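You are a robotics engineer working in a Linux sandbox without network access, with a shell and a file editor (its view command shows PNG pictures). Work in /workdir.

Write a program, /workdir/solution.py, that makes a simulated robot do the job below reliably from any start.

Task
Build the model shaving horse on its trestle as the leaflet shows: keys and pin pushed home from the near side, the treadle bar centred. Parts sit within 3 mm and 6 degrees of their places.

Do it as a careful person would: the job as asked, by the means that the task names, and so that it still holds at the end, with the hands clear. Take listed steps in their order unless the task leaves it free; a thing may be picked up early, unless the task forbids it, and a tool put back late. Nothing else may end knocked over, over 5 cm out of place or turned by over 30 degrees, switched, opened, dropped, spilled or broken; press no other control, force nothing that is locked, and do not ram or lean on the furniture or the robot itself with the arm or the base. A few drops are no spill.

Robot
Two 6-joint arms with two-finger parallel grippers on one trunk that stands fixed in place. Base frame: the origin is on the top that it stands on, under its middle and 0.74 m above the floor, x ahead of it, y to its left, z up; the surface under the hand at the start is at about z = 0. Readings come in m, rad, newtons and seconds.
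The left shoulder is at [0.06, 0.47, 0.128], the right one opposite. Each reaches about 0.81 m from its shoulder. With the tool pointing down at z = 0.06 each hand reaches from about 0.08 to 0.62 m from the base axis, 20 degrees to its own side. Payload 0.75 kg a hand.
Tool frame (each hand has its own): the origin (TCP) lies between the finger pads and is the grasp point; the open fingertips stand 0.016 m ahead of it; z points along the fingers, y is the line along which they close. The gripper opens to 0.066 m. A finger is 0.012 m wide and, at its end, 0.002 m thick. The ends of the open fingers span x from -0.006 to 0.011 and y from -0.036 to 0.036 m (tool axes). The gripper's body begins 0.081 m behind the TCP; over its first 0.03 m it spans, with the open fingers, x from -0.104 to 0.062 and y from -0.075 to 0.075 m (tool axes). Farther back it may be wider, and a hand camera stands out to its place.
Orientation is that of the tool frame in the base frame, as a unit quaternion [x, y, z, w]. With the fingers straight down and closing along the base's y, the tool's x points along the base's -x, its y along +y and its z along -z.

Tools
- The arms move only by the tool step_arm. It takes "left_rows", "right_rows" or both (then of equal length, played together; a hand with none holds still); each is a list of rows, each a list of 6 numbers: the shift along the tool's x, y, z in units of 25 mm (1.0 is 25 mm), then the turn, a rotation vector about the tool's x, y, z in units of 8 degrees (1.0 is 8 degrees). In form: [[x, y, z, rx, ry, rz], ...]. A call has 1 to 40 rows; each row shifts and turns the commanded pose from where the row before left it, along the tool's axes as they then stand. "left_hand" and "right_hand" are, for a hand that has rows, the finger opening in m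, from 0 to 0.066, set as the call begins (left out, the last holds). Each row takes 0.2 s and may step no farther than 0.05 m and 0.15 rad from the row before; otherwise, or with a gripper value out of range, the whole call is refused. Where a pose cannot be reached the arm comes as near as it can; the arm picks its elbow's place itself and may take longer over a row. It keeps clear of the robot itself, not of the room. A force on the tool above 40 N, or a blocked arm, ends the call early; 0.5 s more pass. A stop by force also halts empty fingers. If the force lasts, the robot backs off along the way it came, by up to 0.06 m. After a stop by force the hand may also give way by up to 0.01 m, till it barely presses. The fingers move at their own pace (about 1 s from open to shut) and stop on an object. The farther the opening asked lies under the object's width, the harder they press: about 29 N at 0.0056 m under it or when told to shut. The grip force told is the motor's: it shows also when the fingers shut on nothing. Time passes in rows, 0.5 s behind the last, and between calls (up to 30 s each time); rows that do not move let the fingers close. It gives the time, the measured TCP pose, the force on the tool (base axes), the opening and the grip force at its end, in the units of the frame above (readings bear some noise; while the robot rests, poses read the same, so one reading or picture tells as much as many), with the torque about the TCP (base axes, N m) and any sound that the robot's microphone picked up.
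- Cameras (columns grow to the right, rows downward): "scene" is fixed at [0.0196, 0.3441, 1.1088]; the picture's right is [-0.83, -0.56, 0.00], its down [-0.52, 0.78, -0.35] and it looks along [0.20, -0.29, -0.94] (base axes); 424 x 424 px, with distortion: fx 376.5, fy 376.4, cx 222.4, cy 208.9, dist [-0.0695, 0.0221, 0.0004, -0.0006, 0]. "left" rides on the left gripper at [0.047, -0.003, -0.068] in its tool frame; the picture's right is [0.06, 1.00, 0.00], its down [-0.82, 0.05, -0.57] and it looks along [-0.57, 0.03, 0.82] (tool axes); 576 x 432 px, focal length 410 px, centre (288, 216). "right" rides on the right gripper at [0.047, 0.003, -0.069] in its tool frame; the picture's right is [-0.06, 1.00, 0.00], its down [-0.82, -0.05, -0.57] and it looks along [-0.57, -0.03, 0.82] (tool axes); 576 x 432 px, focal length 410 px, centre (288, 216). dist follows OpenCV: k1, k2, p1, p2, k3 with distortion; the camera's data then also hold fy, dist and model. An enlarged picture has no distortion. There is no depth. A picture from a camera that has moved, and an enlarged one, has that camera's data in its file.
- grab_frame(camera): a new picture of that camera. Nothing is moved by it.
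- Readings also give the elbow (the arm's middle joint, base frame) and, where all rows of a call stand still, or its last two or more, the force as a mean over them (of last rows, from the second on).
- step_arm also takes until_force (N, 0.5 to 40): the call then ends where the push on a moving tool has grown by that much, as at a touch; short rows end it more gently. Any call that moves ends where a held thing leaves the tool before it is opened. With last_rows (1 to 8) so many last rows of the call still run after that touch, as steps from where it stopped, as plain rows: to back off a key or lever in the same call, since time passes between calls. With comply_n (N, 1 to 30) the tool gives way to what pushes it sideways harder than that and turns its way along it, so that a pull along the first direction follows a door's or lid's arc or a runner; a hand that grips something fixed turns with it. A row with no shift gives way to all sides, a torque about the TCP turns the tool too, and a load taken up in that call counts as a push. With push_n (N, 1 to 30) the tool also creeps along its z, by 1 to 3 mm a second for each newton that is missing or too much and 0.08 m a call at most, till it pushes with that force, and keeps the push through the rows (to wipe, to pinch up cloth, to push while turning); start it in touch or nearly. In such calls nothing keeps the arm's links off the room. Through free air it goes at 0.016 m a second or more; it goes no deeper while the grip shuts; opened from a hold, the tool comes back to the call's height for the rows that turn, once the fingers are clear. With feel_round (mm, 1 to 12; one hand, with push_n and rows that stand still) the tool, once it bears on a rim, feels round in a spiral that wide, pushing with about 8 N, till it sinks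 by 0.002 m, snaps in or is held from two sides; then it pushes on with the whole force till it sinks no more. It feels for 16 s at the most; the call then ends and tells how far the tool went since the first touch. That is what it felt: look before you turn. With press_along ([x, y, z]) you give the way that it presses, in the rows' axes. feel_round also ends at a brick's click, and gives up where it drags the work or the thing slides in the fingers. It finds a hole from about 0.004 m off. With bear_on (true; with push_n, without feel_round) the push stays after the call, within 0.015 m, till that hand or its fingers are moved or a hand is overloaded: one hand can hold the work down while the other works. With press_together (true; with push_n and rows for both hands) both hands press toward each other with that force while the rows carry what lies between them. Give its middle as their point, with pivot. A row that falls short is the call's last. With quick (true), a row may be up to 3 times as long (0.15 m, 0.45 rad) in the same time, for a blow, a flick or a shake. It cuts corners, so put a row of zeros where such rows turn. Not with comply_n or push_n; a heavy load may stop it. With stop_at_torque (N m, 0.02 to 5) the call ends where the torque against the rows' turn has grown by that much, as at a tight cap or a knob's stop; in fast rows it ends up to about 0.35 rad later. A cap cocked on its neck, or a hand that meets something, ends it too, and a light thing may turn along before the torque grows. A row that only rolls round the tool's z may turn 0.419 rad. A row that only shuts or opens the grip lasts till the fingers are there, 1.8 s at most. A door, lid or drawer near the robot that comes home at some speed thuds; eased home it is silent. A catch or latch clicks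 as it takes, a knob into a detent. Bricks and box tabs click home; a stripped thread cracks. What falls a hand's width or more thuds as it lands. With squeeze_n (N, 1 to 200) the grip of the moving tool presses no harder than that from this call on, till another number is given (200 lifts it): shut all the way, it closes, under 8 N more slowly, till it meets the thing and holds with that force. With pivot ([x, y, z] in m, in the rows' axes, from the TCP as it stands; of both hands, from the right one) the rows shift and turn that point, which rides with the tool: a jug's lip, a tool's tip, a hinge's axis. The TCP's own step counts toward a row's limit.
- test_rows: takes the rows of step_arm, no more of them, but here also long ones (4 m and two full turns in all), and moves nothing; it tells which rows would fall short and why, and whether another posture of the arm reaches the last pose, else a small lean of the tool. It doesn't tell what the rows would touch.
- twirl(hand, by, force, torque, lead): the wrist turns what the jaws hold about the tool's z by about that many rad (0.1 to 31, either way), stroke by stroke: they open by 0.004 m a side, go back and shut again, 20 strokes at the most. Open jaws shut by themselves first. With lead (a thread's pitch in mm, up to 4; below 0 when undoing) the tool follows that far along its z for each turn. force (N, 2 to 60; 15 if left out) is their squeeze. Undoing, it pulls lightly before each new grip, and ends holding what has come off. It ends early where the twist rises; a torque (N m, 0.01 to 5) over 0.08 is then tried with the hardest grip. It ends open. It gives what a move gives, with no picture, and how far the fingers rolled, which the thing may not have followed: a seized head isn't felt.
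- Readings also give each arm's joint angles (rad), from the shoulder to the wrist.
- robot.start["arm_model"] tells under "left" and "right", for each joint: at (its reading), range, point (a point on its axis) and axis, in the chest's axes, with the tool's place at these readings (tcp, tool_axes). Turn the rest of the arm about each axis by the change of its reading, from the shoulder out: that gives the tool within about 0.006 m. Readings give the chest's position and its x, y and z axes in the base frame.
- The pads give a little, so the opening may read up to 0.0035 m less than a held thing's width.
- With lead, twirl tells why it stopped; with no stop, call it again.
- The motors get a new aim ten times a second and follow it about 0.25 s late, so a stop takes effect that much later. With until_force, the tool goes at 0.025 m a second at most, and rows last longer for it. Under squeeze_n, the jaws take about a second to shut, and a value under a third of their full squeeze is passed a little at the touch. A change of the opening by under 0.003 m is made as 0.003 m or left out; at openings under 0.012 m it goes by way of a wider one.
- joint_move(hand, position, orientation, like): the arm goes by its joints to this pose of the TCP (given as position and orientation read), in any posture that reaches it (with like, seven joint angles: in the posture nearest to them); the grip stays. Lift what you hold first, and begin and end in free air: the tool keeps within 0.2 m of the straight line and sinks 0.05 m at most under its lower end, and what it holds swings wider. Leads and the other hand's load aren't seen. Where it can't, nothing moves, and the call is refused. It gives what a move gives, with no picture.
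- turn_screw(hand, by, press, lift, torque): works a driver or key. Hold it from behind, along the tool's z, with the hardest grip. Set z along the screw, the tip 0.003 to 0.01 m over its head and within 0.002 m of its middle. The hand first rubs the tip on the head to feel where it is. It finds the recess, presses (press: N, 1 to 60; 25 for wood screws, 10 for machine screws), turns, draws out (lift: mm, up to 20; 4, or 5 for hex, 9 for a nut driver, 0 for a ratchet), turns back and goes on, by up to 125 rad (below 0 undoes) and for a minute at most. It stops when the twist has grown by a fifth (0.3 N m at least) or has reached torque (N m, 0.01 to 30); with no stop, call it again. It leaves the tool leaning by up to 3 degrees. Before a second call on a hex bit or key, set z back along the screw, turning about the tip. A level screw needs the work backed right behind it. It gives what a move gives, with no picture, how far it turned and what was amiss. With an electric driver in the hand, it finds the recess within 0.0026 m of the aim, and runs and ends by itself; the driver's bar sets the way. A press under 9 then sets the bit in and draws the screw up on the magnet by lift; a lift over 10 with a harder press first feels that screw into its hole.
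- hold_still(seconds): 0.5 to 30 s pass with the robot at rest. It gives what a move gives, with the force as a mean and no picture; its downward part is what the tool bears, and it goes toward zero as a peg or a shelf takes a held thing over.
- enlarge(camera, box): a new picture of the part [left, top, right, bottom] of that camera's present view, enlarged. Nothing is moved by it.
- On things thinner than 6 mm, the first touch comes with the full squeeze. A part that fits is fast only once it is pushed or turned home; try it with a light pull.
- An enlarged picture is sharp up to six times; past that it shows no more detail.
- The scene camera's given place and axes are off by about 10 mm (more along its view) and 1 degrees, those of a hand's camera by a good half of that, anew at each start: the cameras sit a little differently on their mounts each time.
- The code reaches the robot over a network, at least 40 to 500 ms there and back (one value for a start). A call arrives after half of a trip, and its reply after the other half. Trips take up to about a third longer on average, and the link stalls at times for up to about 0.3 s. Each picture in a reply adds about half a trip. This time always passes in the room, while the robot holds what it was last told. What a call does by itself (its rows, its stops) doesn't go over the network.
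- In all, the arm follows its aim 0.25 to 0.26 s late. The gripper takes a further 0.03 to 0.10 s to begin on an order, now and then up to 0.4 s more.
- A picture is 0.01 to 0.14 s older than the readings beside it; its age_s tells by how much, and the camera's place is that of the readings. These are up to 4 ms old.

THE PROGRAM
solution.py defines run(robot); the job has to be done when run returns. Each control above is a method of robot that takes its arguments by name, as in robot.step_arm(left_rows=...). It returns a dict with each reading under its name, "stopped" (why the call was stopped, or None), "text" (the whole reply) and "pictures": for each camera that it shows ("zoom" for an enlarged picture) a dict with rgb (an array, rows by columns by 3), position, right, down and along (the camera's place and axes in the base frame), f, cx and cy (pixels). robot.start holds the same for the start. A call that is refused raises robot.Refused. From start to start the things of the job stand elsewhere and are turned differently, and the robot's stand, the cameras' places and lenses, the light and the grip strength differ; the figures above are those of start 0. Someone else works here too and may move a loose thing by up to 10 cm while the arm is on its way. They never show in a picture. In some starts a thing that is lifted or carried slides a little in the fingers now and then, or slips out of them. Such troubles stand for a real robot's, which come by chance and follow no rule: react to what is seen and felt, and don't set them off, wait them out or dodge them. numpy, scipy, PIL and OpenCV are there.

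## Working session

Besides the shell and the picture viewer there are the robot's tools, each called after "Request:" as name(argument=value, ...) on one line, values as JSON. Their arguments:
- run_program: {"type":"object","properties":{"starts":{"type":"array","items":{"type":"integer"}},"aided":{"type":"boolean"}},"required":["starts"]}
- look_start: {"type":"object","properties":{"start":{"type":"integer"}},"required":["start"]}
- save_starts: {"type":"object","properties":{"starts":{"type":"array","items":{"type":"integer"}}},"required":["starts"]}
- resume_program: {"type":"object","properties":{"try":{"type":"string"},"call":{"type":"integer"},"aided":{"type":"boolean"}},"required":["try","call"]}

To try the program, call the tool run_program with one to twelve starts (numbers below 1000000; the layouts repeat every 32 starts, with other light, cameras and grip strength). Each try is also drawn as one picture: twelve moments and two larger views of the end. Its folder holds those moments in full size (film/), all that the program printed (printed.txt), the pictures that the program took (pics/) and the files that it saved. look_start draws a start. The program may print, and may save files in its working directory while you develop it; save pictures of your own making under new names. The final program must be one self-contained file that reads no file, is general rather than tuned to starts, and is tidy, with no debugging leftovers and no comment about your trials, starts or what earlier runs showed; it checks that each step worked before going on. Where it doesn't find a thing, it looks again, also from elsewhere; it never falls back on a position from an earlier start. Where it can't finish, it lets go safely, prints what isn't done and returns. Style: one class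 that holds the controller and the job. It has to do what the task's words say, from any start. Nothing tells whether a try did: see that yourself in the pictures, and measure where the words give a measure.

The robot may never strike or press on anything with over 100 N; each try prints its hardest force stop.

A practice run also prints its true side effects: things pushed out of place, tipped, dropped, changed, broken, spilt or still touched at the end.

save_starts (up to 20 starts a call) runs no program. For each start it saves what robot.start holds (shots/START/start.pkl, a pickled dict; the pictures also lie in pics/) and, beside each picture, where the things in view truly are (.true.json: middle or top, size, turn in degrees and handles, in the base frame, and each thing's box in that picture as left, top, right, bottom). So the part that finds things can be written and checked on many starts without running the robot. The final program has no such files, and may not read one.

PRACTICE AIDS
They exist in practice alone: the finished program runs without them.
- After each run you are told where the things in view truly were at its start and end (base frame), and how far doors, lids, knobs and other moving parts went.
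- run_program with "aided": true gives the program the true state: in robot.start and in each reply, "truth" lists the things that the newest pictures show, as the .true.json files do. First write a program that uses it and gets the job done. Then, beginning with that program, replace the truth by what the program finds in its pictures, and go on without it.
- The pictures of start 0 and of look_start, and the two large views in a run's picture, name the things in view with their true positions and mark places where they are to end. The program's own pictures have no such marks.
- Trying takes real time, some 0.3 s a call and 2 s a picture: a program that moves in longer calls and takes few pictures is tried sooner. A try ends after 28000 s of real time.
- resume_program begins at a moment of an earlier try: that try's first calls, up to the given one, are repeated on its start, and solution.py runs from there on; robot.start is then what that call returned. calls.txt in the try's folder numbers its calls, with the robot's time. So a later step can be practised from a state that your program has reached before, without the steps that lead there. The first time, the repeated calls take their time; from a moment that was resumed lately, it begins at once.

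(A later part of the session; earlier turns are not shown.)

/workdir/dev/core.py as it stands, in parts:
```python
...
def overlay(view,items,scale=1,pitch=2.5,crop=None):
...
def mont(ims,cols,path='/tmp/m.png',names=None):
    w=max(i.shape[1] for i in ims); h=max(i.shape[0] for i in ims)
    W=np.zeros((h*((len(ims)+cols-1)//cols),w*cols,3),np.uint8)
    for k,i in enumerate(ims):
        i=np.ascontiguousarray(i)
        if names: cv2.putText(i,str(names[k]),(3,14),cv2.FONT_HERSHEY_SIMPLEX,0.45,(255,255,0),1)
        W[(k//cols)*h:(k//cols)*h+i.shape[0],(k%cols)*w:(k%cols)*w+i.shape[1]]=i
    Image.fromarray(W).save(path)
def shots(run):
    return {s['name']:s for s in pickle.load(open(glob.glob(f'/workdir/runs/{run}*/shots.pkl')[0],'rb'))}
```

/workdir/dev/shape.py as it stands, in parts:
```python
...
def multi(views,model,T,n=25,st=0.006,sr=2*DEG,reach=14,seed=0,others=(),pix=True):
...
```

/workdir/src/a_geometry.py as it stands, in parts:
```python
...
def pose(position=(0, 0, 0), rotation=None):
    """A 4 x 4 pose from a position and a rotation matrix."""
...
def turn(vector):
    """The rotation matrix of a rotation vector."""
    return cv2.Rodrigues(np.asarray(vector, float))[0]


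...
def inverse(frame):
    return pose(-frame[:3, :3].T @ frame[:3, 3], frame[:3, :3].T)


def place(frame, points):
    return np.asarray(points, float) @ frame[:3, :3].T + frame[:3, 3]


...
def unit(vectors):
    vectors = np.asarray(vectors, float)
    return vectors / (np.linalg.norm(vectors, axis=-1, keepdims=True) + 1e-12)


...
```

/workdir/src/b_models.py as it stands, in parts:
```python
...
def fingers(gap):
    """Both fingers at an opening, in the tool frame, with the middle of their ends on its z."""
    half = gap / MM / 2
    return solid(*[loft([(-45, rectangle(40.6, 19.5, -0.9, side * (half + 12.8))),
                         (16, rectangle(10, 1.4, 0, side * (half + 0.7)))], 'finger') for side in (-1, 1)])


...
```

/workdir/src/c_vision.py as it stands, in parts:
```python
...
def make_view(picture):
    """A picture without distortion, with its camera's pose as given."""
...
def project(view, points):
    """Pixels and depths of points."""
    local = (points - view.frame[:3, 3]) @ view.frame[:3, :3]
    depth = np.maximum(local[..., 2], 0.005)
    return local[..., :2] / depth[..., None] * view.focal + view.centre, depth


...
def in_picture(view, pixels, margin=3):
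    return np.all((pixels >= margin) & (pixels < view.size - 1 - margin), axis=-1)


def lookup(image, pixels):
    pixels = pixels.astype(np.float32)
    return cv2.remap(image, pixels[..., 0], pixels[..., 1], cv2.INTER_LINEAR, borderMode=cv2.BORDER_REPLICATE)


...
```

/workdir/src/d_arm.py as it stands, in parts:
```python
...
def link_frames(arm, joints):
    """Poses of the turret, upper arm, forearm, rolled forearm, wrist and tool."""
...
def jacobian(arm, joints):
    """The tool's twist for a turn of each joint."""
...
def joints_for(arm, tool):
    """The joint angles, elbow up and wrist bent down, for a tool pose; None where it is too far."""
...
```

```bash
cd /workdir && cat dev/core.py dev/shape.py dev/lib1.py
```

```text
import glob,pickle,json,sys,time
_src=''.join(open(f).read() for f in sorted(glob.glob('/workdir/src/*.py')))
exec(compile(_src,'solution_all','exec'))
open('/tmp/solution_all','w').write(_src)
np.set_printoptions(precision=4,suppress=True,linewidth=200)
from PIL import Image
def overlay(view,items,scale=1,pitch=2.5,crop=None):
    im=cv2.resize(view.rgb,None,fx=scale,fy=scale,interpolation=cv2.INTER_CUBIC) if scale!=1 else view.rgb.copy()
    for i,(m,f) in enumerate(items):
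        e=visible_edges(view,m,f,[x for j,x in enumerate(items) if j!=i],pitch=pitch)
        for p,w in zip(e.pixels,e.weight):
            q=np.round((p+0.5)*scale-0.5).astype(int)
            im[q[1],q[0]]=(0,255,255) if w==1 else (255,0,255)
            if scale>1: im[q[1]:q[1]+2,q[0]:q[0]+2]=im[q[1],q[0]]
    return im
def mont(ims,cols,path='/tmp/m.png',names=None):
    w=max(i.shape[1] for i in ims); h=max(i.shape[0] for i in ims)
    W=np.zeros((h*((len(ims)+cols-1)//cols),w*cols,3),np.uint8)
    for k,i in enumerate(ims):
        i=np.ascontiguousarray(i)
        if names: cv2.putText(i,str(names[k]),(3,14),cv2.FONT_HERSHEY_SIMPLEX,0.45,(255,255,0),1)
        W[(k//cols)*h:(k//cols)*h+i.shape[0],(k%cols)*w:(k%cols)*w+i.shape[1]]=i
    Image.fromarray(W).save(path)
def shots(run):
    return {s['name']:s for s in pickle.load(open(glob.glob(f'/workdir/runs/{run}*/shots.pkl')[0],'rb'))}
from core import *
def rod(a,b,d,stuff,corners=12):
    a=np.array(a,float);b=np.array(b,float)
    return loft([(a[2],circle(d,a[0],a[1],corners)),(b[2],circle(d,b[0],b[1],corners))],stuff)
def multi(views,model,T,n=25,st=0.006,sr=2*DEG,reach=14,seed=0,others=(),pix=True):
    rng=np.random.default_rng(seed); best=None
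    eye=views[0].frame[:3,3]
    B=np.c_[freedom(st,sr,lever=T[:3,3]-eye),freedom(0,sr)[:,3:]]
    for i in range(n):
        T0=nudged(T,B@rng.normal(size=9)*[1,1,1,.5,.5,.5]*(0.8 if i else 0))
        r=fit(views[:1],[(model,T0,B)],others,reach)
        sc=r.hits[0]*r.shares[0]
        if best is None or sc>best[0]: best=(sc,r.frames[0])
    r=fit(views,[(model,best[1],B)],others,6)
    return r.frames[0],r.shares[0]
def shapefit(make,P,free,data,iters=4,prior=3.0):
    """data: list of [views,T]"""
    P=dict(P); P0=dict(P)
    for it in range(iters):
        m=make(P)
        E=np.concatenate([piece_edges(p) for p in m.pieces])
        cnt=np.maximum(1,np.linalg.norm(E[:,1]-E[:,0],axis=1)//m.spacing).astype(int)
        sh=np.concatenate([(np.arange(n)+.5)/n for n in cnt])[:,None]
        D=[]
        for k in free:
            Q=dict(P);Q[k]+=0.01
            E2=np.repeat(np.concatenate([piece_edges(p) for p in make(Q).pieces]),cnt,0)
            D.append((E2[:,0]+sh*(E2[:,1]-E2[:,0])-m.points)/0.01)
        D=np.array(D)
        key={p.tobytes():i for i,p in enumerate(m.points)}
        n=len(free); N=n+6*len(data); H=np.zeros((N,N)); g=np.zeros(N)
        H[:n,:n]+=np.eye(n)/prior**2; g[:n]+=np.array([P0[k]-P[k] for k in free])/prior**2
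        for j,d in enumerate(data):
            sl=np.r_[np.arange(n),n+6*j+np.arange(6)]
            H[sl[n:],sl[n:]]+=np.r_[[1/0.01**2]*3,[1/0.03**2]*3]
            for v in d[0]:
                e=visible_edges(v,m,d[1],pitch=2.5)
                if not len(e.local): continue
                spread=max(0.9,3*0.7**it)
                off,stg=edge_peaks(v,e,int(2*spread)+2)
                _,rows=edge_rows(v,d[1],e)
                idx=[key[p.tobytes()] for p in e.local]
                Js=np.einsum('knj,nj->nk',D[:,idx]@d[1][:3,:3].T,rows[:,:3])
                J=np.c_[Js,rows]
                L=stg*np.exp(-.5*(off/spread)**2); L*=e.weight[:,None]/(L.sum(1,keepdims=True)+.25)
                H[np.ix_(sl,sl)]+=J.T@(J*L.sum(1)[:,None]); g[sl]+=J.T@np.sum(L*off,1)
        x=np.linalg.solve(H,g)*1.3
        for k,dx in zip(free,x): P[k]+=dx
        for j,d in enumerate(data): d[1]=nudged(d[1],x[n+6*j:n+6*j+6])
    sd=np.sqrt(np.diag(np.linalg.inv(H)))
    print('  '.join(f'{k}={P[k]:.2f}({s:.2f})' for k,s in zip(free,sd)))
    return P
def pnp(view,obj,px):
    K=np.array([[view.focal,0,view.centre[0]],[0,view.focal,view.centre[1]],[0,0,1]])
    ok,r,t=cv2.solvePnP(np.array(obj,float)*MM,np.array(px,float),K,None,flags=cv2.SOLVEPNP_SQPNP)
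    return view.frame@pose(t.ravel(),turn(r.ravel()))
from core import *
class Ex:
    def __init__(s,robot):
        s.r=robot; s.log=open('log.txt','w'); s.shots=[]; s.last=robot.start; s.moves=[]
        s.arms={h:Record(side=-1 if h=='left' else 1,shoulder=np.array([0.06,0.47 if h=='left' else -0.47,0.128]),cmd=None,gap=0.066) for h in HANDS}
    def p(s,*a): print(*a,file=s.log); s.log.flush()
    def rec(s,h,r):
        s.last=r; s.moves.append(dict(hand=h,cmd=s.arms[h].cmd.copy(),read={k:v for k,v in r.items() if k not in('pictures','text','truth')}))
        if r['stopped']: s.p('STOP',r['stopped'])
    def jm(s,h,T):
        r=s.r.joint_move(hand=h,position=[float(x) for x in T[:3,3]],orientation=[float(x) for x in Rotation.from_matrix(T[:3,:3]).as_quat()])
        s.arms[h].cmd=T.copy(); s.rec(h,r)
    def rows(s,h,Ts,**k):
        a=s.arms[h]; rows=[]
        for T in Ts:
            d=inverse(a.cmd)@T; rows.append([float(x) for x in np.r_[d[:3,3]/0.025,turn_vector(d[:3,:3])/(8*DEG)]]); a.cmd=T.copy()
        for i in range(0,len(rows),40): r=s.r.step_arm(**{h+'_rows':rows[i:i+40]},**k)
        s.rec(h,r); return r
    def goq(s,h,q):
        a=s.arms[h]; q0=joints_for(a,a.cmd); n=1
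        while True:
            Ts=[tool_at(a,q0+(q-q0)*i/n) for i in range(n+1)]
            g=np.array([gap_between(x,y) for x,y in zip(Ts,Ts[1:])])
            if (g<[0.04,0.13]).all(): break
            n+=1
        return s.rows(h,Ts[1:])
    def go(s,h,T): return s.goq(h,joints_for(s.arms[h],T))
    def grip(s,h,g): s.arms[h].gap=g; return s.rows(h,[s.arms[h].cmd]*5,**{h+'_hand':g})
    def shot(s,h,name,box=None):
        r=s.r.grab_frame(camera=h) if box is None else s.r.enlarge(camera=h,box=box)
        pic=list(r['pictures'].values())[0]
        s.shots.append(dict(name=name,cam=h,pic=pic,truth=r.get('truth'),cmd={k:a.cmd for k,a in s.arms.items()},read={k:v for k,v in s.last.items() if k not in('pictures','text','truth')}))
        return pic
    def save(s): pickle.dump(s.shots,open('shots.pkl','wb')); pickle.dump(s.moves,open('moves.pkl','wb'))
```

View /workdir/start0/pics/000_scene.png

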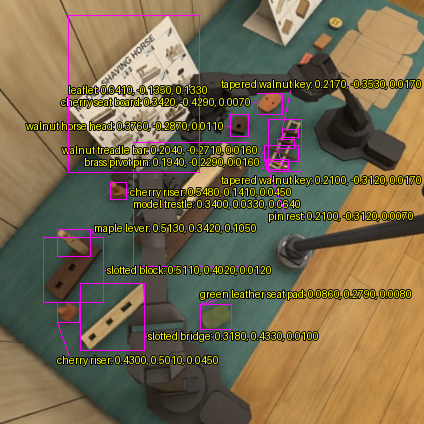

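```bash
cd /workdir && ls start0/pics shots/0/pics runs/009_start3 runs/007_start9 && cat shots/0/pics/000_scene.true.json | head -c 5000; cat dev/lib0.py; cat solution.py
```

```text
runs/007_start9:
calls.txt
film
film.png
log.txt
my_key0.png
my_key0z.png
my_key1.png
my_key1z.png
my_leaf.png
my_leafa.png
my_leafb.png
my_leafc.png
my_pad0.png
my_pad0z.png
my_pad1.png
my_pad1z.png
my_pin.png
my_pinz.png
my_riser0.png
my_riser0z.png
my_tresA.png
my_tresAz.png
my_tresB.png
my_tresBz.png
my_tresC.png
my_tresCz.png
my_tresD.png
my_tresDz.png
pics
printed.txt
shots.pkl
solution.py

runs/009_start3:
calls.txt
film
film.png
log.txt
moves.pkl
pics
printed.txt
shots.pkl
solution.py

shots/0/pics:
000_left.json
000_left.png
000_left.true.json
000_right.json
000_right.png
000_right.true.json
000_scene.json
000_scene.png
000_scene.true.json

start0/pics:
000_left.json
000_left.png
000_right.json
000_right.png
000_scene.json
000_scene.png
{"time_s": 0.0, "things": [{"name": "model trestle", "centre": [0.34, 0.033, 0.064], "size": [0.41, 0.13, 0.128], "yaw": -94.0, "tilt": 0, "foot_top_z": [0.0, 0.128], "box": [133, 142, 249, 266]}, {"name": "cherry riser", "centre": [0.43, 0.501, 0.045], "size": [0.03, 0.042, 0.09], "yaw": 5.0, "tilt": 0, "foot_top_z": [0.0, 0.09], "box": [57, 302, 79, 322]}, {"name": "cherry riser", "centre": [0.548, 0.141, 0.045], "size": [0.03, 0.042, 0.09], "yaw": 131.0, "tilt": 0, "foot_top_z": [0.0, 0.09], "box": [110, 182, 126, 199]}, {"name": "slotted bridge", "centre": [0.318, 0.433, 0.01], "size": [0.22, 0.044, 0.02], "yaw": -103.0, "tilt": 0, "foot_top_z": [0.0, 0.02], "box": [80, 283, 144, 350]}, {"name": "maple lever", "centre": [0.513, 0.342, 0.105], "size": [0.026, 0.014, 0.195], "yaw": -88.0, "tilt": 0, "foot_top_z": [0.008, 0.203], "box": [57, 229,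 90, 256]}, {"name": "walnut horse head", "centre": [0.376, -0.287, 0.011], "size": [0.066, 0.048, 0.022], "yaw": -72.0, "tilt": 0, "foot_top_z": [0.0, 0.022], "box": [230, 114, 248, 136]}, {"name": "brass pivot pin", "centre": [0.194, -0.229, 0.016], "size": [0.014, 0.014, 0.073], "yaw": -81.0, "tilt": 90, "foot_top_z": [0.009, 0.023], "box": [266, 159, 288, 169]}, {"name": "walnut treadle bar", "centre": [0.204, -0.271, 0.016], "size": [0.009, 0.009, 0.12], "yaw": -81.0, "tilt": 90, "foot_top_z": [0.012, 0.021], "box": [264, 145, 298, 161]}, {"name": "tapered walnut key", "centre": [0.21, -0.312, 0.017], "size": [0.008, 0.056, 0.015], "yaw": -81.0, "tilt": 5, "foot_top_z": [0.007, 0.027], "box": [277, 139, 294, 148]}, {"name": "tapered walnut key", "centre": [0.217, -0.353, 0.017], "size": [0.008, 0.056, 0.015], "yaw": -81.0, "tilt": 5, "foot_top_z": [0.007, 0.027], "box": [282, 129, 298, 137]}, {"name": "tapered walnut key", "centre": [0.464, -0.316, 0.005], "size": [0.008, 0.056, 0.015], "yaw": 96.0, "tilt": 5, "foot_top_z": [-0.005, 0.015]}, {"name": "cherry seat board", "centre": [0.342, -0.429, 0.007], "size": [0.058, 0.092, 0.014], "yaw": -8.0, "tilt": 0, "foot_top_z": [0.0, 0.014], "box": [257, 93, 282, 114]}, {"name": "green leather seat pad", "centre": [0.086, 0.279, 0.008], "size": [0.054, 0.084, 0.015], "yaw": 148.0, "tilt": 0, "foot_top_z": [0.0, 0.015], "box": [200, 304, 231, 329]}, {"name": "leaflet", "centre": [0.641, -0.135, 0.133], "size": [0.42, 0.193, 0.265], "yaw": -92.0, "tilt": 0, "foot_top_z": [0.0, 0.265], "box": [68, 15, 199, 172]}, {"name": "pin rest", "centre": [0.21, -0.312, 0.007], "size": [0.2, 0.04, 0.015], "yaw": -81.0, "tilt": 0, "foot_top_z": [0.0, 0.015], "box": [268, 119, 301, 171]}, {"name": "slotted block", "centre": [0.511, 0.402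, 0.012], "size": [0.18, 0.07, 0.024], "yaw": -88.0, "tilt": 0, "foot_top_z": [0.0, 0.024], "box": [43, 237, 103, 302]}]}import numpy as np, pickle, os
from scipy.spatial.transform import Rotation as Rot
CAM={'left':(np.array([0.047,-0.003,-0.068]),np.array([[0.06,1,0],[-0.82,0.05,-0.57],[-0.57,0.03,0.82]]).T),
     'right':(np.array([0.047,0.003,-0.069]),np.array([[-0.06,1,0],[-0.82,-0.05,-0.57],[-0.57,-0.03,0.82]]).T)}
def toolR(yaw,pitch=0):
    # yaw (deg): heading that the camera looks toward; pitch: fingers lean toward the heading
    R0=np.diag([-1.,1,-1])
    return Rot.from_euler('z',yaw,degrees=True).as_matrix()@Rot.from_euler('y',-pitch,degrees=True).as_matrix()@R0
class Ex:
    def __init__(s,robot):
        s.r=robot; s.log=open('log.txt','w'); s.shots=[]; s.last=robot.start
    def p(s,*a): print(*a,file=s.log); s.log.flush()
    def jm(s,h,p,R):
        try:
            s.last=s.r.joint_move(hand=h,position=[float(x) for x in p],orientation=[float(x) for x in Rot.from_matrix(R).as_quat()])
            s.p('jm',h,np.round(p,3),s.last[h+'_position'],s.last[h+'_joint angles'],s.last['stopped']); return True
        except s.r.Refused as e:
            s.p('refused',h,np.round(p,3),e); return False
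    def shot(s,h,name,box=None):
        r=s.r.grab_frame(camera=h) if box is None else s.r.enlarge(camera=h,box=box)
        pic=list(r['pictures'].values())[0]
        s.shots.append(dict(name=name,cam=h,pic=pic,truth=r.get('truth'),read={k:v for k,v in s.last.items() if k not in('pictures','text','truth')}))
        from PIL import Image
        Image.fromarray(pic['rgb']).save(f'my_{name}.png')
        return pic
    def view(s,h,name,tgt,yaw,pitch,dist,zoom=None,up=0.0):
        R=toolR(yaw,pitch); cp,cR=CAM[h]
        d=R@(cR[:,2]-up*cR[:,1]); d/=np.linalg.norm(d)
        p=np.array(tgt)-d*dist-R@cp+[0,0,0.007]
        cur=np.array(s.last[h+'_position'])
        if not s.jm(h,p,R): return
        pic=s.shot(h,name)
        if zoom:
            cy=216-410*up
            s.shot(h,name+'z',[int(288-288/zoom),int(max(0,cy-216/zoom)),int(288+288/zoom),int(max(0,cy-216/zoom)+432/zoom)])
    def save(s): pickle.dump(s.shots,open('shots.pkl','wb'))
import sys; sys.path.insert(0,'/workdir/dev')
from lib1 import *
def run(robot):
    e=Ex(robot); rng=np.random.default_rng(int(robot.start['right_position'][0]*1e4))
    tr=[t for t in robot.start['truth'] if 'trestle' in t['name']][0]
    T=flat_pose(tr['centre'][0],tr['centre'][1],tr['yaw']*DEG)
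    park={'left':pose([0.25,0.33,0.33],hand_axes(-30*DEG)),'right':pose([0.25,-0.33,0.33],hand_axes(30*DEG))}
    for h in HANDS: e.jm(h,park[h])
    cam=pose([0.047,0,-0.0685],turn(Y*-35*DEG))
    lim=np.array([[-3,3],[-0.55,1.1],[0.3,2.7],[-1.6,1.6],[0.4,2.1],[-2.9,2.9]])
    for h in HANDS:
        a=e.arms[h]
        for g in (0.04,0.02,0.066):
            e.grip(h,g); e.shot(h,f'{h}_f{g}')
        k=0
        while k<40:
            tgt=place(T,[rng.uniform(-.17,.17),0,0.09])
            R=hand_axes(rng.uniform(-np.pi,np.pi),rng.uniform(-40,45)*DEG,rng.normal()*15*DEG)
            d=R@unit(cam[:3,2]+[0.2,0,0.14])
            if d[2]>-0.4: continue
            p=tgt-d*rng.uniform(0.2,0.36)-R@cam[:3,3]
            F=pose(p,R); q=joints_for(a,F)
            if q is None or (q<lim[:,0]).any() or (q>lim[:,1]).any(): continue
            q0=joints_for(a,a.cmd); ok=True
            for s in np.linspace(0.1,1,10):
                G=tool_at(a,q0+(q-q0)*s)
                pts=place(G,np.array([[0,0,.016],[-.11,0,-.11],[.065,0,-.08],[0,.08,-.08],[0,-.08,-.08],[0,0,-.2]]))
                if (pts[:,2]<0.175).any() or ((pts[:,1]>0.12)&(pts[:,0]>0.27)&(pts[:,2]<0.25)).any() or ((pts[:,0]>0.48)&(pts[:,2]<0.32)).any() or (pts[:,0]<0.1).any() or (pts[:,1]*a.side>0.13).any(): ok=False
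            if not ok: continue
            e.goq(h,q); e.shot(h,f'{h}{k}'); k+=1
        e.go(h,park[h])
    e.save()
```

```bash
cd /workdir && python -c "
import sys; sys.path.insert(0,'dev')
from core import *
ims=[np.array(Image.open(f'runs/007_start9/my_{n}.png').convert('RGB')) for n in ('leaf','leafa','leafb','leafc')]
mont(ims,2)
print(list(shots('006').keys())); print(list(shots('007').keys())); print(list(shots('008').keys()))
"
```

```text
['rest0', 'rest0z', 'rest1', 'rest1z', 'key0', 'key0z', 'key1', 'key1z', 'seat0', 'seat0z', 'seat1', 'seat1z', 'bridge0', 'bridge0z', 'bridge1', 'bridge1z', 'pad', 'padz', 'lever0', 'lever0z', 'lever1', 'lever1z', 'riser0', 'riser0z', 'riser1', 'riser1z', 'head0', 'head0z', 'tres0', 'tres0z']
['leaf', 'leafa', 'leafb', 'leafc', 'tresA', 'tresAz', 'tresB', 'tresBz', 'tresC', 'tresCz', 'key0', 'key0z', 'key1', 'key1z', 'pin', 'pinz', 'tresD', 'tresDz', 'pad0', 'pad0z', 'pad1', 'pad1z', 'riser0', 'riser0z']
['fr0.066', 'fr0.04', 'fr0.014', 'fr0.0', 'side0', 'side0z', 'side1', 'side1z', 'side2', 'side2z', 'side3', 'side3z']
```

View /tmp/m.png

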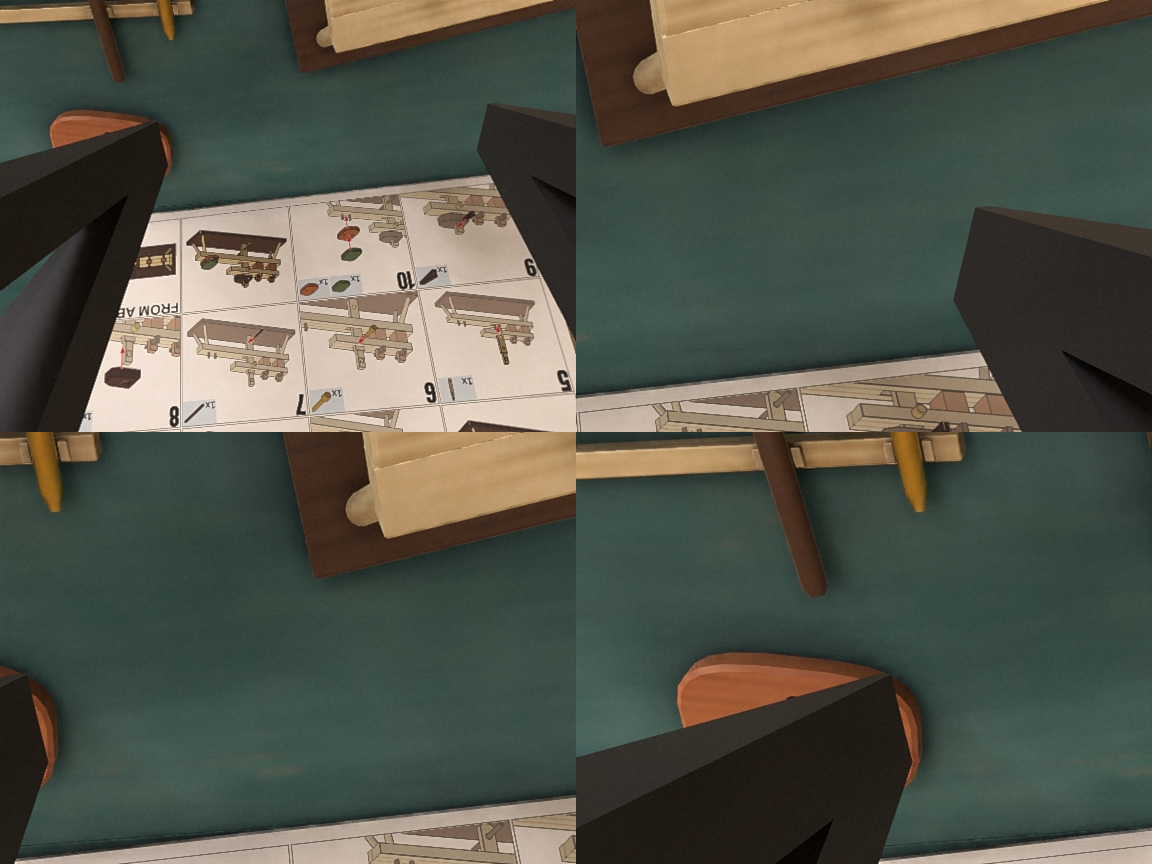

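```bash
cd /workdir && cat > /tmp/w1.py <<'E'
import sys; sys.path.insert(0,'/workdir/dev')
from core import *
ims=[];nm=[]
for s in [0,1,2,3,4,5,6,7,9,12,19,25]:
    st=pickle.load(open(f'shots/{s}/start.pkl','rb'))
    v=make_view(st['pictures']['scene'])
    xs=np.arange(1.0,-0.3,-0.004); ys=np.arange(0.85,-0.85,-0.004)
    P=np.stack(np.broadcast_arrays(xs[:,None],ys[None,:],0.0),-1)
    px,_=project(v,P)
    im=lookup(v.rgb,px); im[~in_picture(v,px,0)]=0
    for y in (0.6,0.7,0,-0.6): im[::4,int((0.85-y)/0.004)]=(255,255,0)
    for x in (0,0.7,0.8): im[int((1.0-x)/0.004),::4]=(255,255,0)
    ims.append(im);nm.append(s)
mont(ims,4,names=nm)
E
python /tmp/w1.py
```

```text
(no output)
```

View /tmp/m.png

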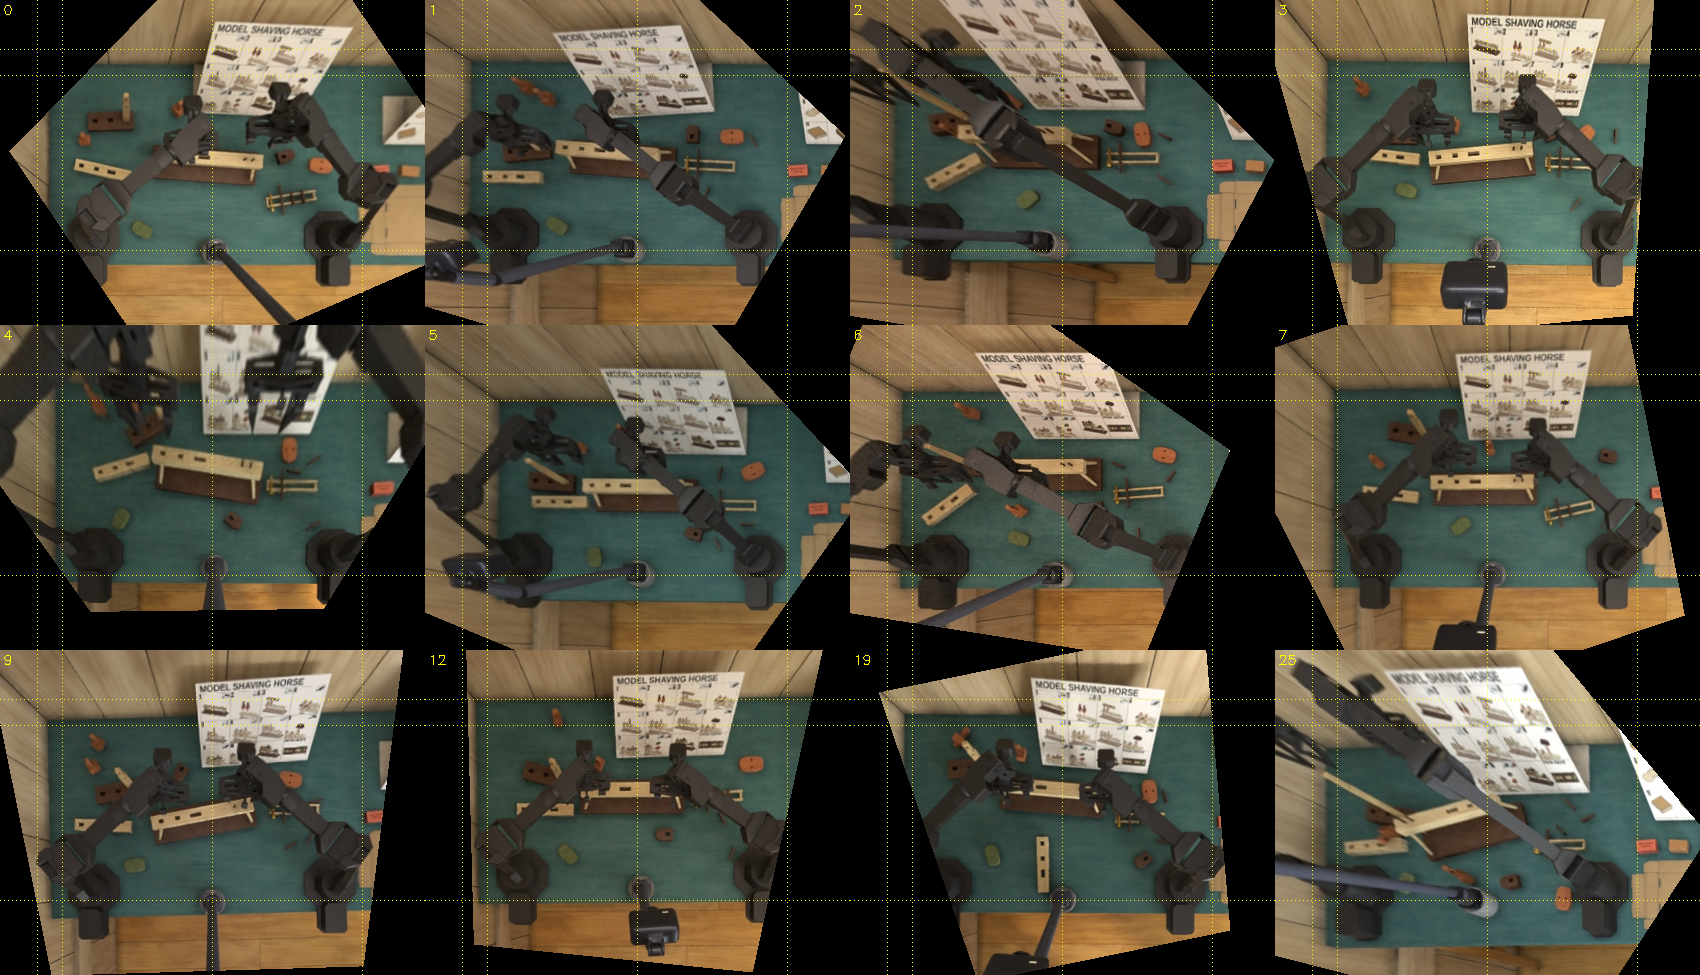

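```bash
cd /workdir && python -c "
import sys; sys.path.insert(0,'dev')
from core import *
S=shots('008')
ims=[(np.clip((S[n]['pic']['rgb']/255.)**0.6,0,1)*255).astype(np.uint8) for n in ('side0','side1','side2','side3')]
mont(ims,2)
for n in ('side0','side1','side2','side3'): print(S[n]['cam'],S[n]['read']['left_position'],S[n]['read']['right_position'],S[n]['read']['left_orientation'],S[n]['read']['right_orientation'])
"
```

```text
left [0.2752, 0.0951, 0.3862] [0.2714, -0.1724, 0.3255] [0.63, 0.634, -0.326, 0.308] [0.001, 1.0, -0.004, -0.004]
left [0.2749, 0.0956, 0.386] [0.2709, -0.1701, 0.3257] [0.629, 0.635, -0.325, 0.308] [-0.704, 0.71, -0.003, -0.006]
left [0.2748, 0.096, 0.3862] [0.2708, -0.1699, 0.326] [0.629, 0.635, -0.325, 0.309] [1.0, -0.005, -0.002, 0.006]
left [0.2745, 0.0964, 0.3867] [0.2704, -0.1692, 0.3258] [0.628, 0.635, -0.326, 0.31] [-0.384, 0.923, -0.005, -0.005]
```

View /tmp/m.png

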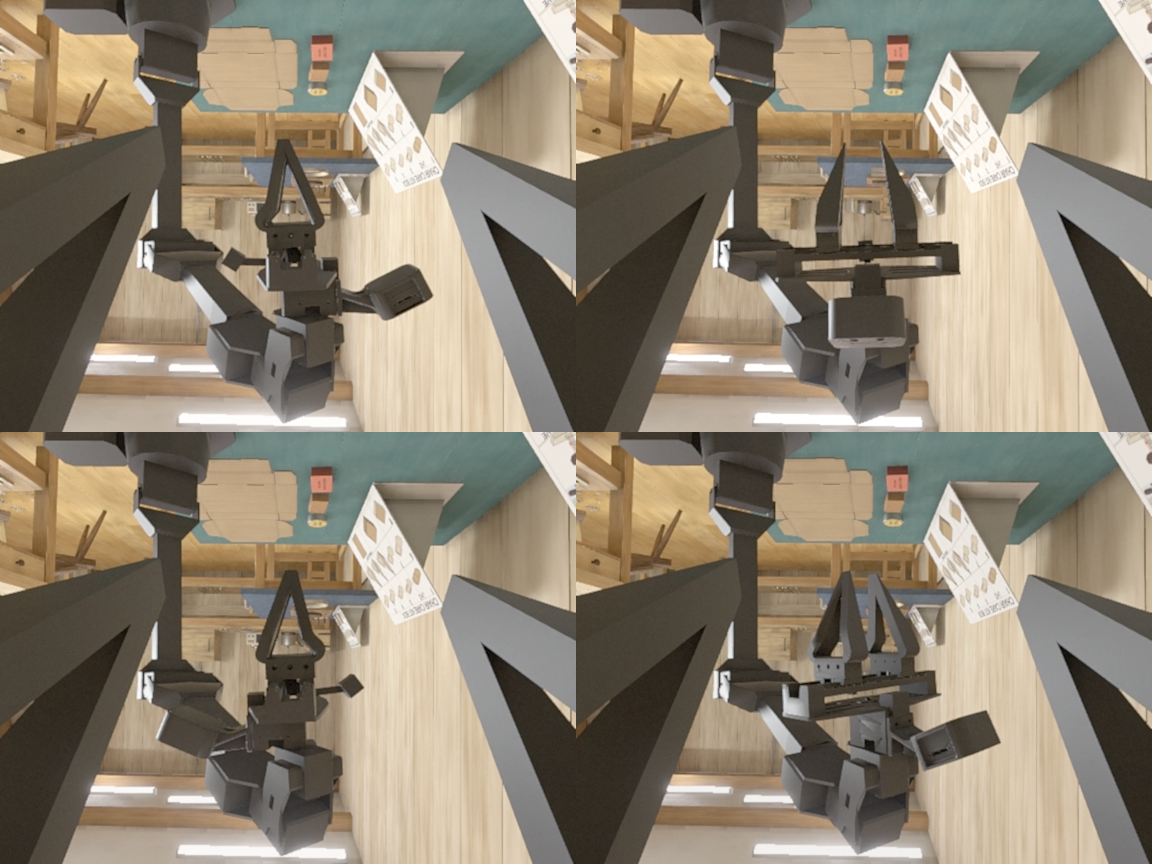

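```bash
cd /workdir && cat > /tmp/g1.py <<'E'
import sys; sys.path.insert(0,'/workdir/dev')
from shape import *
S=shots('008')
ims=[]
for n,ax in (('side0',0),('side1',1)):
    s=S[n]; v=make_view(s['pic']); vz=make_view(S[n+'z']['pic'])
    T=pose(s['read']['right_position'],Rotation.from_quat(s['read']['right_orientation']).as_matrix())
    g=s['read']['right_finger_gap']
    T,sh=multi([v],fingers(g),T,n=60,st=0.012,sr=2*DEG,reach=16)
    print(g,sh)
    a=np.arange(-0.15,0.15,0.0004); z=np.arange(0.04,-0.26,-0.0004)
    P=np.zeros((len(z),len(a),3)); P[...,ax]=a[None]; P[...,2]=z[:,None]
    px,_=project(v,place(T,P))
    o=overlay(v,[(fingers(g),T)])
    im=(np.clip(lookup(o,px)/255.,0,1)**0.55*255).astype(np.uint8)
    for k in range(-140,150,20):
        im[::5,int((k/1000+0.15)/0.0004)]=(255,0,0); cv2.putText(im,str(k),(int((k/1000+0.15)/0.0004)-12,12),0,0.4,(255,0,0))
    for k in range(-240,40,20):
        im[int((0.04-k/1000)/0.0004),::5]=(255,0,0); cv2.putText(im,str(k),(0,int((0.04-k/1000)/0.0004)),0,0.4,(255,0,0))
    ims.append(im)
mont(ims,2)
E
python /tmp/g1.py
```

```text
0.0299 0.6538935931291637
0.0299 0.5995143149649391
```

View /tmp/m.png

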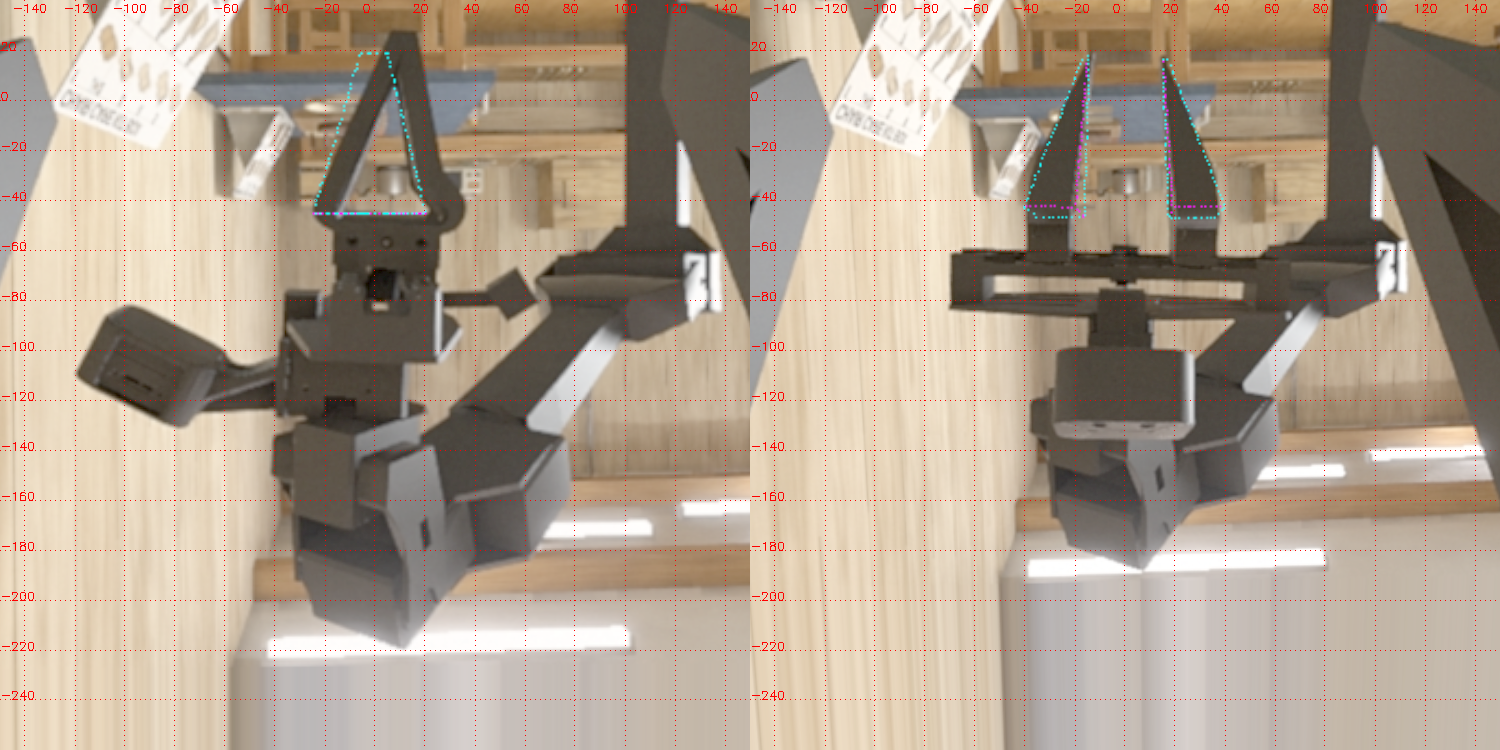

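```bash
cd /workdir && cat > /tmp/g1.py <<'E'
import sys; sys.path.insert(0,'/workdir/dev')
from shape import *
S=shots('008')
ims=[]
for n,ax,tip,base in (('side0',0,(283,140),(290,236)),('side1',1,(288,143),(290,246))):
    s=S[n]; v=make_view(s['pic'])
    T=pose(s['read']['right_position'],Rotation.from_quat(s['read']['right_orientation']).as_matrix())
    # rotate camera so that the tip lands on the pixel
    p=place(T,[0.003,0,0.016]); d=unit(place(inverse(v.frame),p)); w=unit(np.r_[(np.array(tip)-v.centre)/v.focal,1])
    v.frame=v.frame@pose((0,0,0),turn(np.cross(w,d)))
    q=project(v,place(T,[0.003,0,-0.06]))[0]
    ang=np.arctan2(*(np.array(base)-tip)[::-1])-np.arctan2(*(q-tip)[::-1])
    v.frame=v.frame@pose((0,0,0),turn(-w*ang))
    a=np.arange(-0.15,0.15,0.0004); z=np.arange(0.04,-0.26,-0.0004)
    P=np.zeros((len(z),len(a),3)); P[...,ax]=a[None]+(0.003 if ax==0 else 0); P[...,2]=z[:,None]
    px,_=project(v,place(T,P))
    im=(np.clip(lookup(v.rgb,px)/255.,0,1)**0.55*255).astype(np.uint8)
    for k in range(-140,150,20):
        im[::5,int((k/1000+0.15)/0.0004)]=(255,0,0); cv2.putText(im,str(k),(int((k/1000+0.15)/0.0004)-12,12),0,0.4,(255,0,0))
    for k in range(-240,40,20):
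        im[int((0.04-k/1000)/0.0004),::5]=(255,0,0); cv2.putText(im,str(k),(0,int((0.04-k/1000)/0.0004)),0,0.4,(255,0,0))
    ims.append(im)
mont(ims,2)
E
python /tmp/g1.py
```

```text
(no output)
```

View /tmp/m.png

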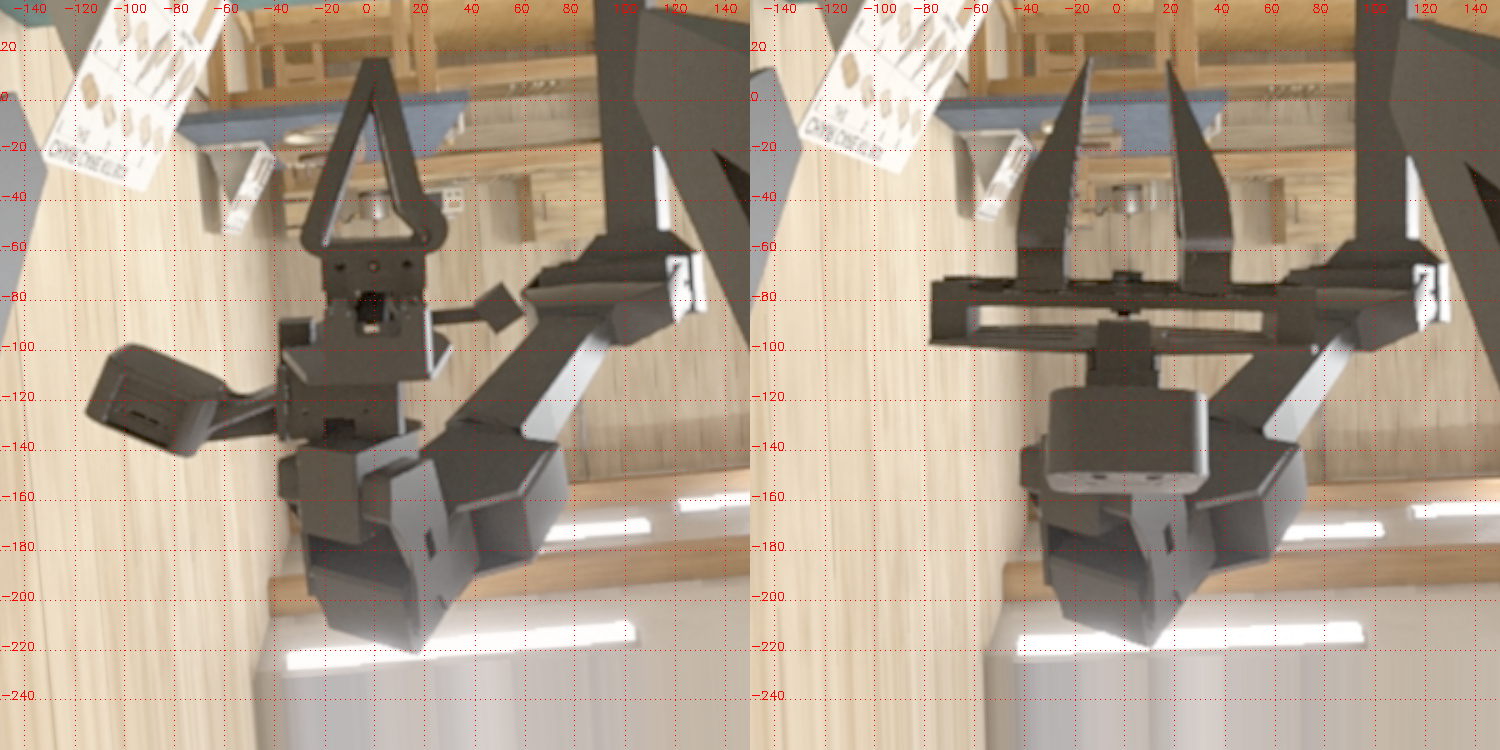

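```bash
cd /workdir && cat > /tmp/k1.py <<'E'
import sys; sys.path.insert(0,'/workdir/dev')
from core import *
import matplotlib; matplotlib.use('Agg'); import matplotlib.pyplot as plt
M=pickle.load(open('runs/009_start3/moves.pkl','rb'))
fig,ax=plt.subplots(3,6,figsize=(19,9))
for h,c in (('left','r'),('right','b')):
    a=Record(side=-1 if h=='left' else 1,shoulder=np.array([0.06,0.47 if h=='left' else -0.47,0.128]))
    D=[];prev=None
    for m in M:
        if m['hand']!=h: continue
        r=m['read']; q=np.array(r[h+'_joint angles'])[JOINT_SLOTS]; qc=joints_for(a,m['cmd'])
        tau=jacobian(a,q).T@np.r_[r[h+'_force'],r[h+'_torque']]
        F=link_frames(a,q)
        # gravity lever proxies
        ms=[(0.8,place(F[1],[0.02,0,0.2])),(0.35,place(F[2],[0.1,0,0])),(0.41,place(F[3],[0.25,0,0])),(0.7,place(F[5],[-0.01,0,-0.12]))]
        g=np.zeros(6)
        for j,(f,k) in enumerate(zip(F,(2,1,1,0,1,2))):
            axx=f[:3,k]*(a.side if j in(0,3,5) else 1)
            for i,(mm,p) in enumerate(ms):
                if j<=[1,2,3,5][i]: g[j]+=np.cross(axx,p-f[:3,3])@[0,0,-9.81*mm]
        if prev is not None: D.append(np.r_[q-qc,tau,np.sign(qc-prev)*(abs(qc-prev)>0.08),g])
        prev=qc
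    D=np.array(D)
    for j in range(6):
        ax[0,j].plot(D[:,j]*1e3,D[:,6+j],c+'.')
        for s,mk in((1,'^'),(-1,'v')):
            k=D[:,12+j]==s
            ax[1,j].plot(D[k,18+j],D[k,j]*1e3,c+mk,mfc='none' if s<0 else c); ax[2,j].plot(D[k,18+j],D[k,6+j],c+mk,mfc='none' if s<0 else c)
        A=np.c_[D[:,j],D[:,18+j],np.ones(len(D))]; x=np.linalg.lstsq(A,D[:,6+j],rcond=None)[0]; print(h,j,x,np.std(A@x-D[:,6+j]))
plt.tight_layout(); plt.savefig('/tmp/m.png',dpi=80)
E
python /tmp/k1.py
```

```text
Traceback (most recent call last):
  File "/tmp/k1.py", line 3, in <module>
    import matplotlib; matplotlib.use('Agg'); import matplotlib.pyplot as plt
    ^^^^^^^^^^^^^^^^^
ModuleNotFoundError: No module named 'matplotlib'
```

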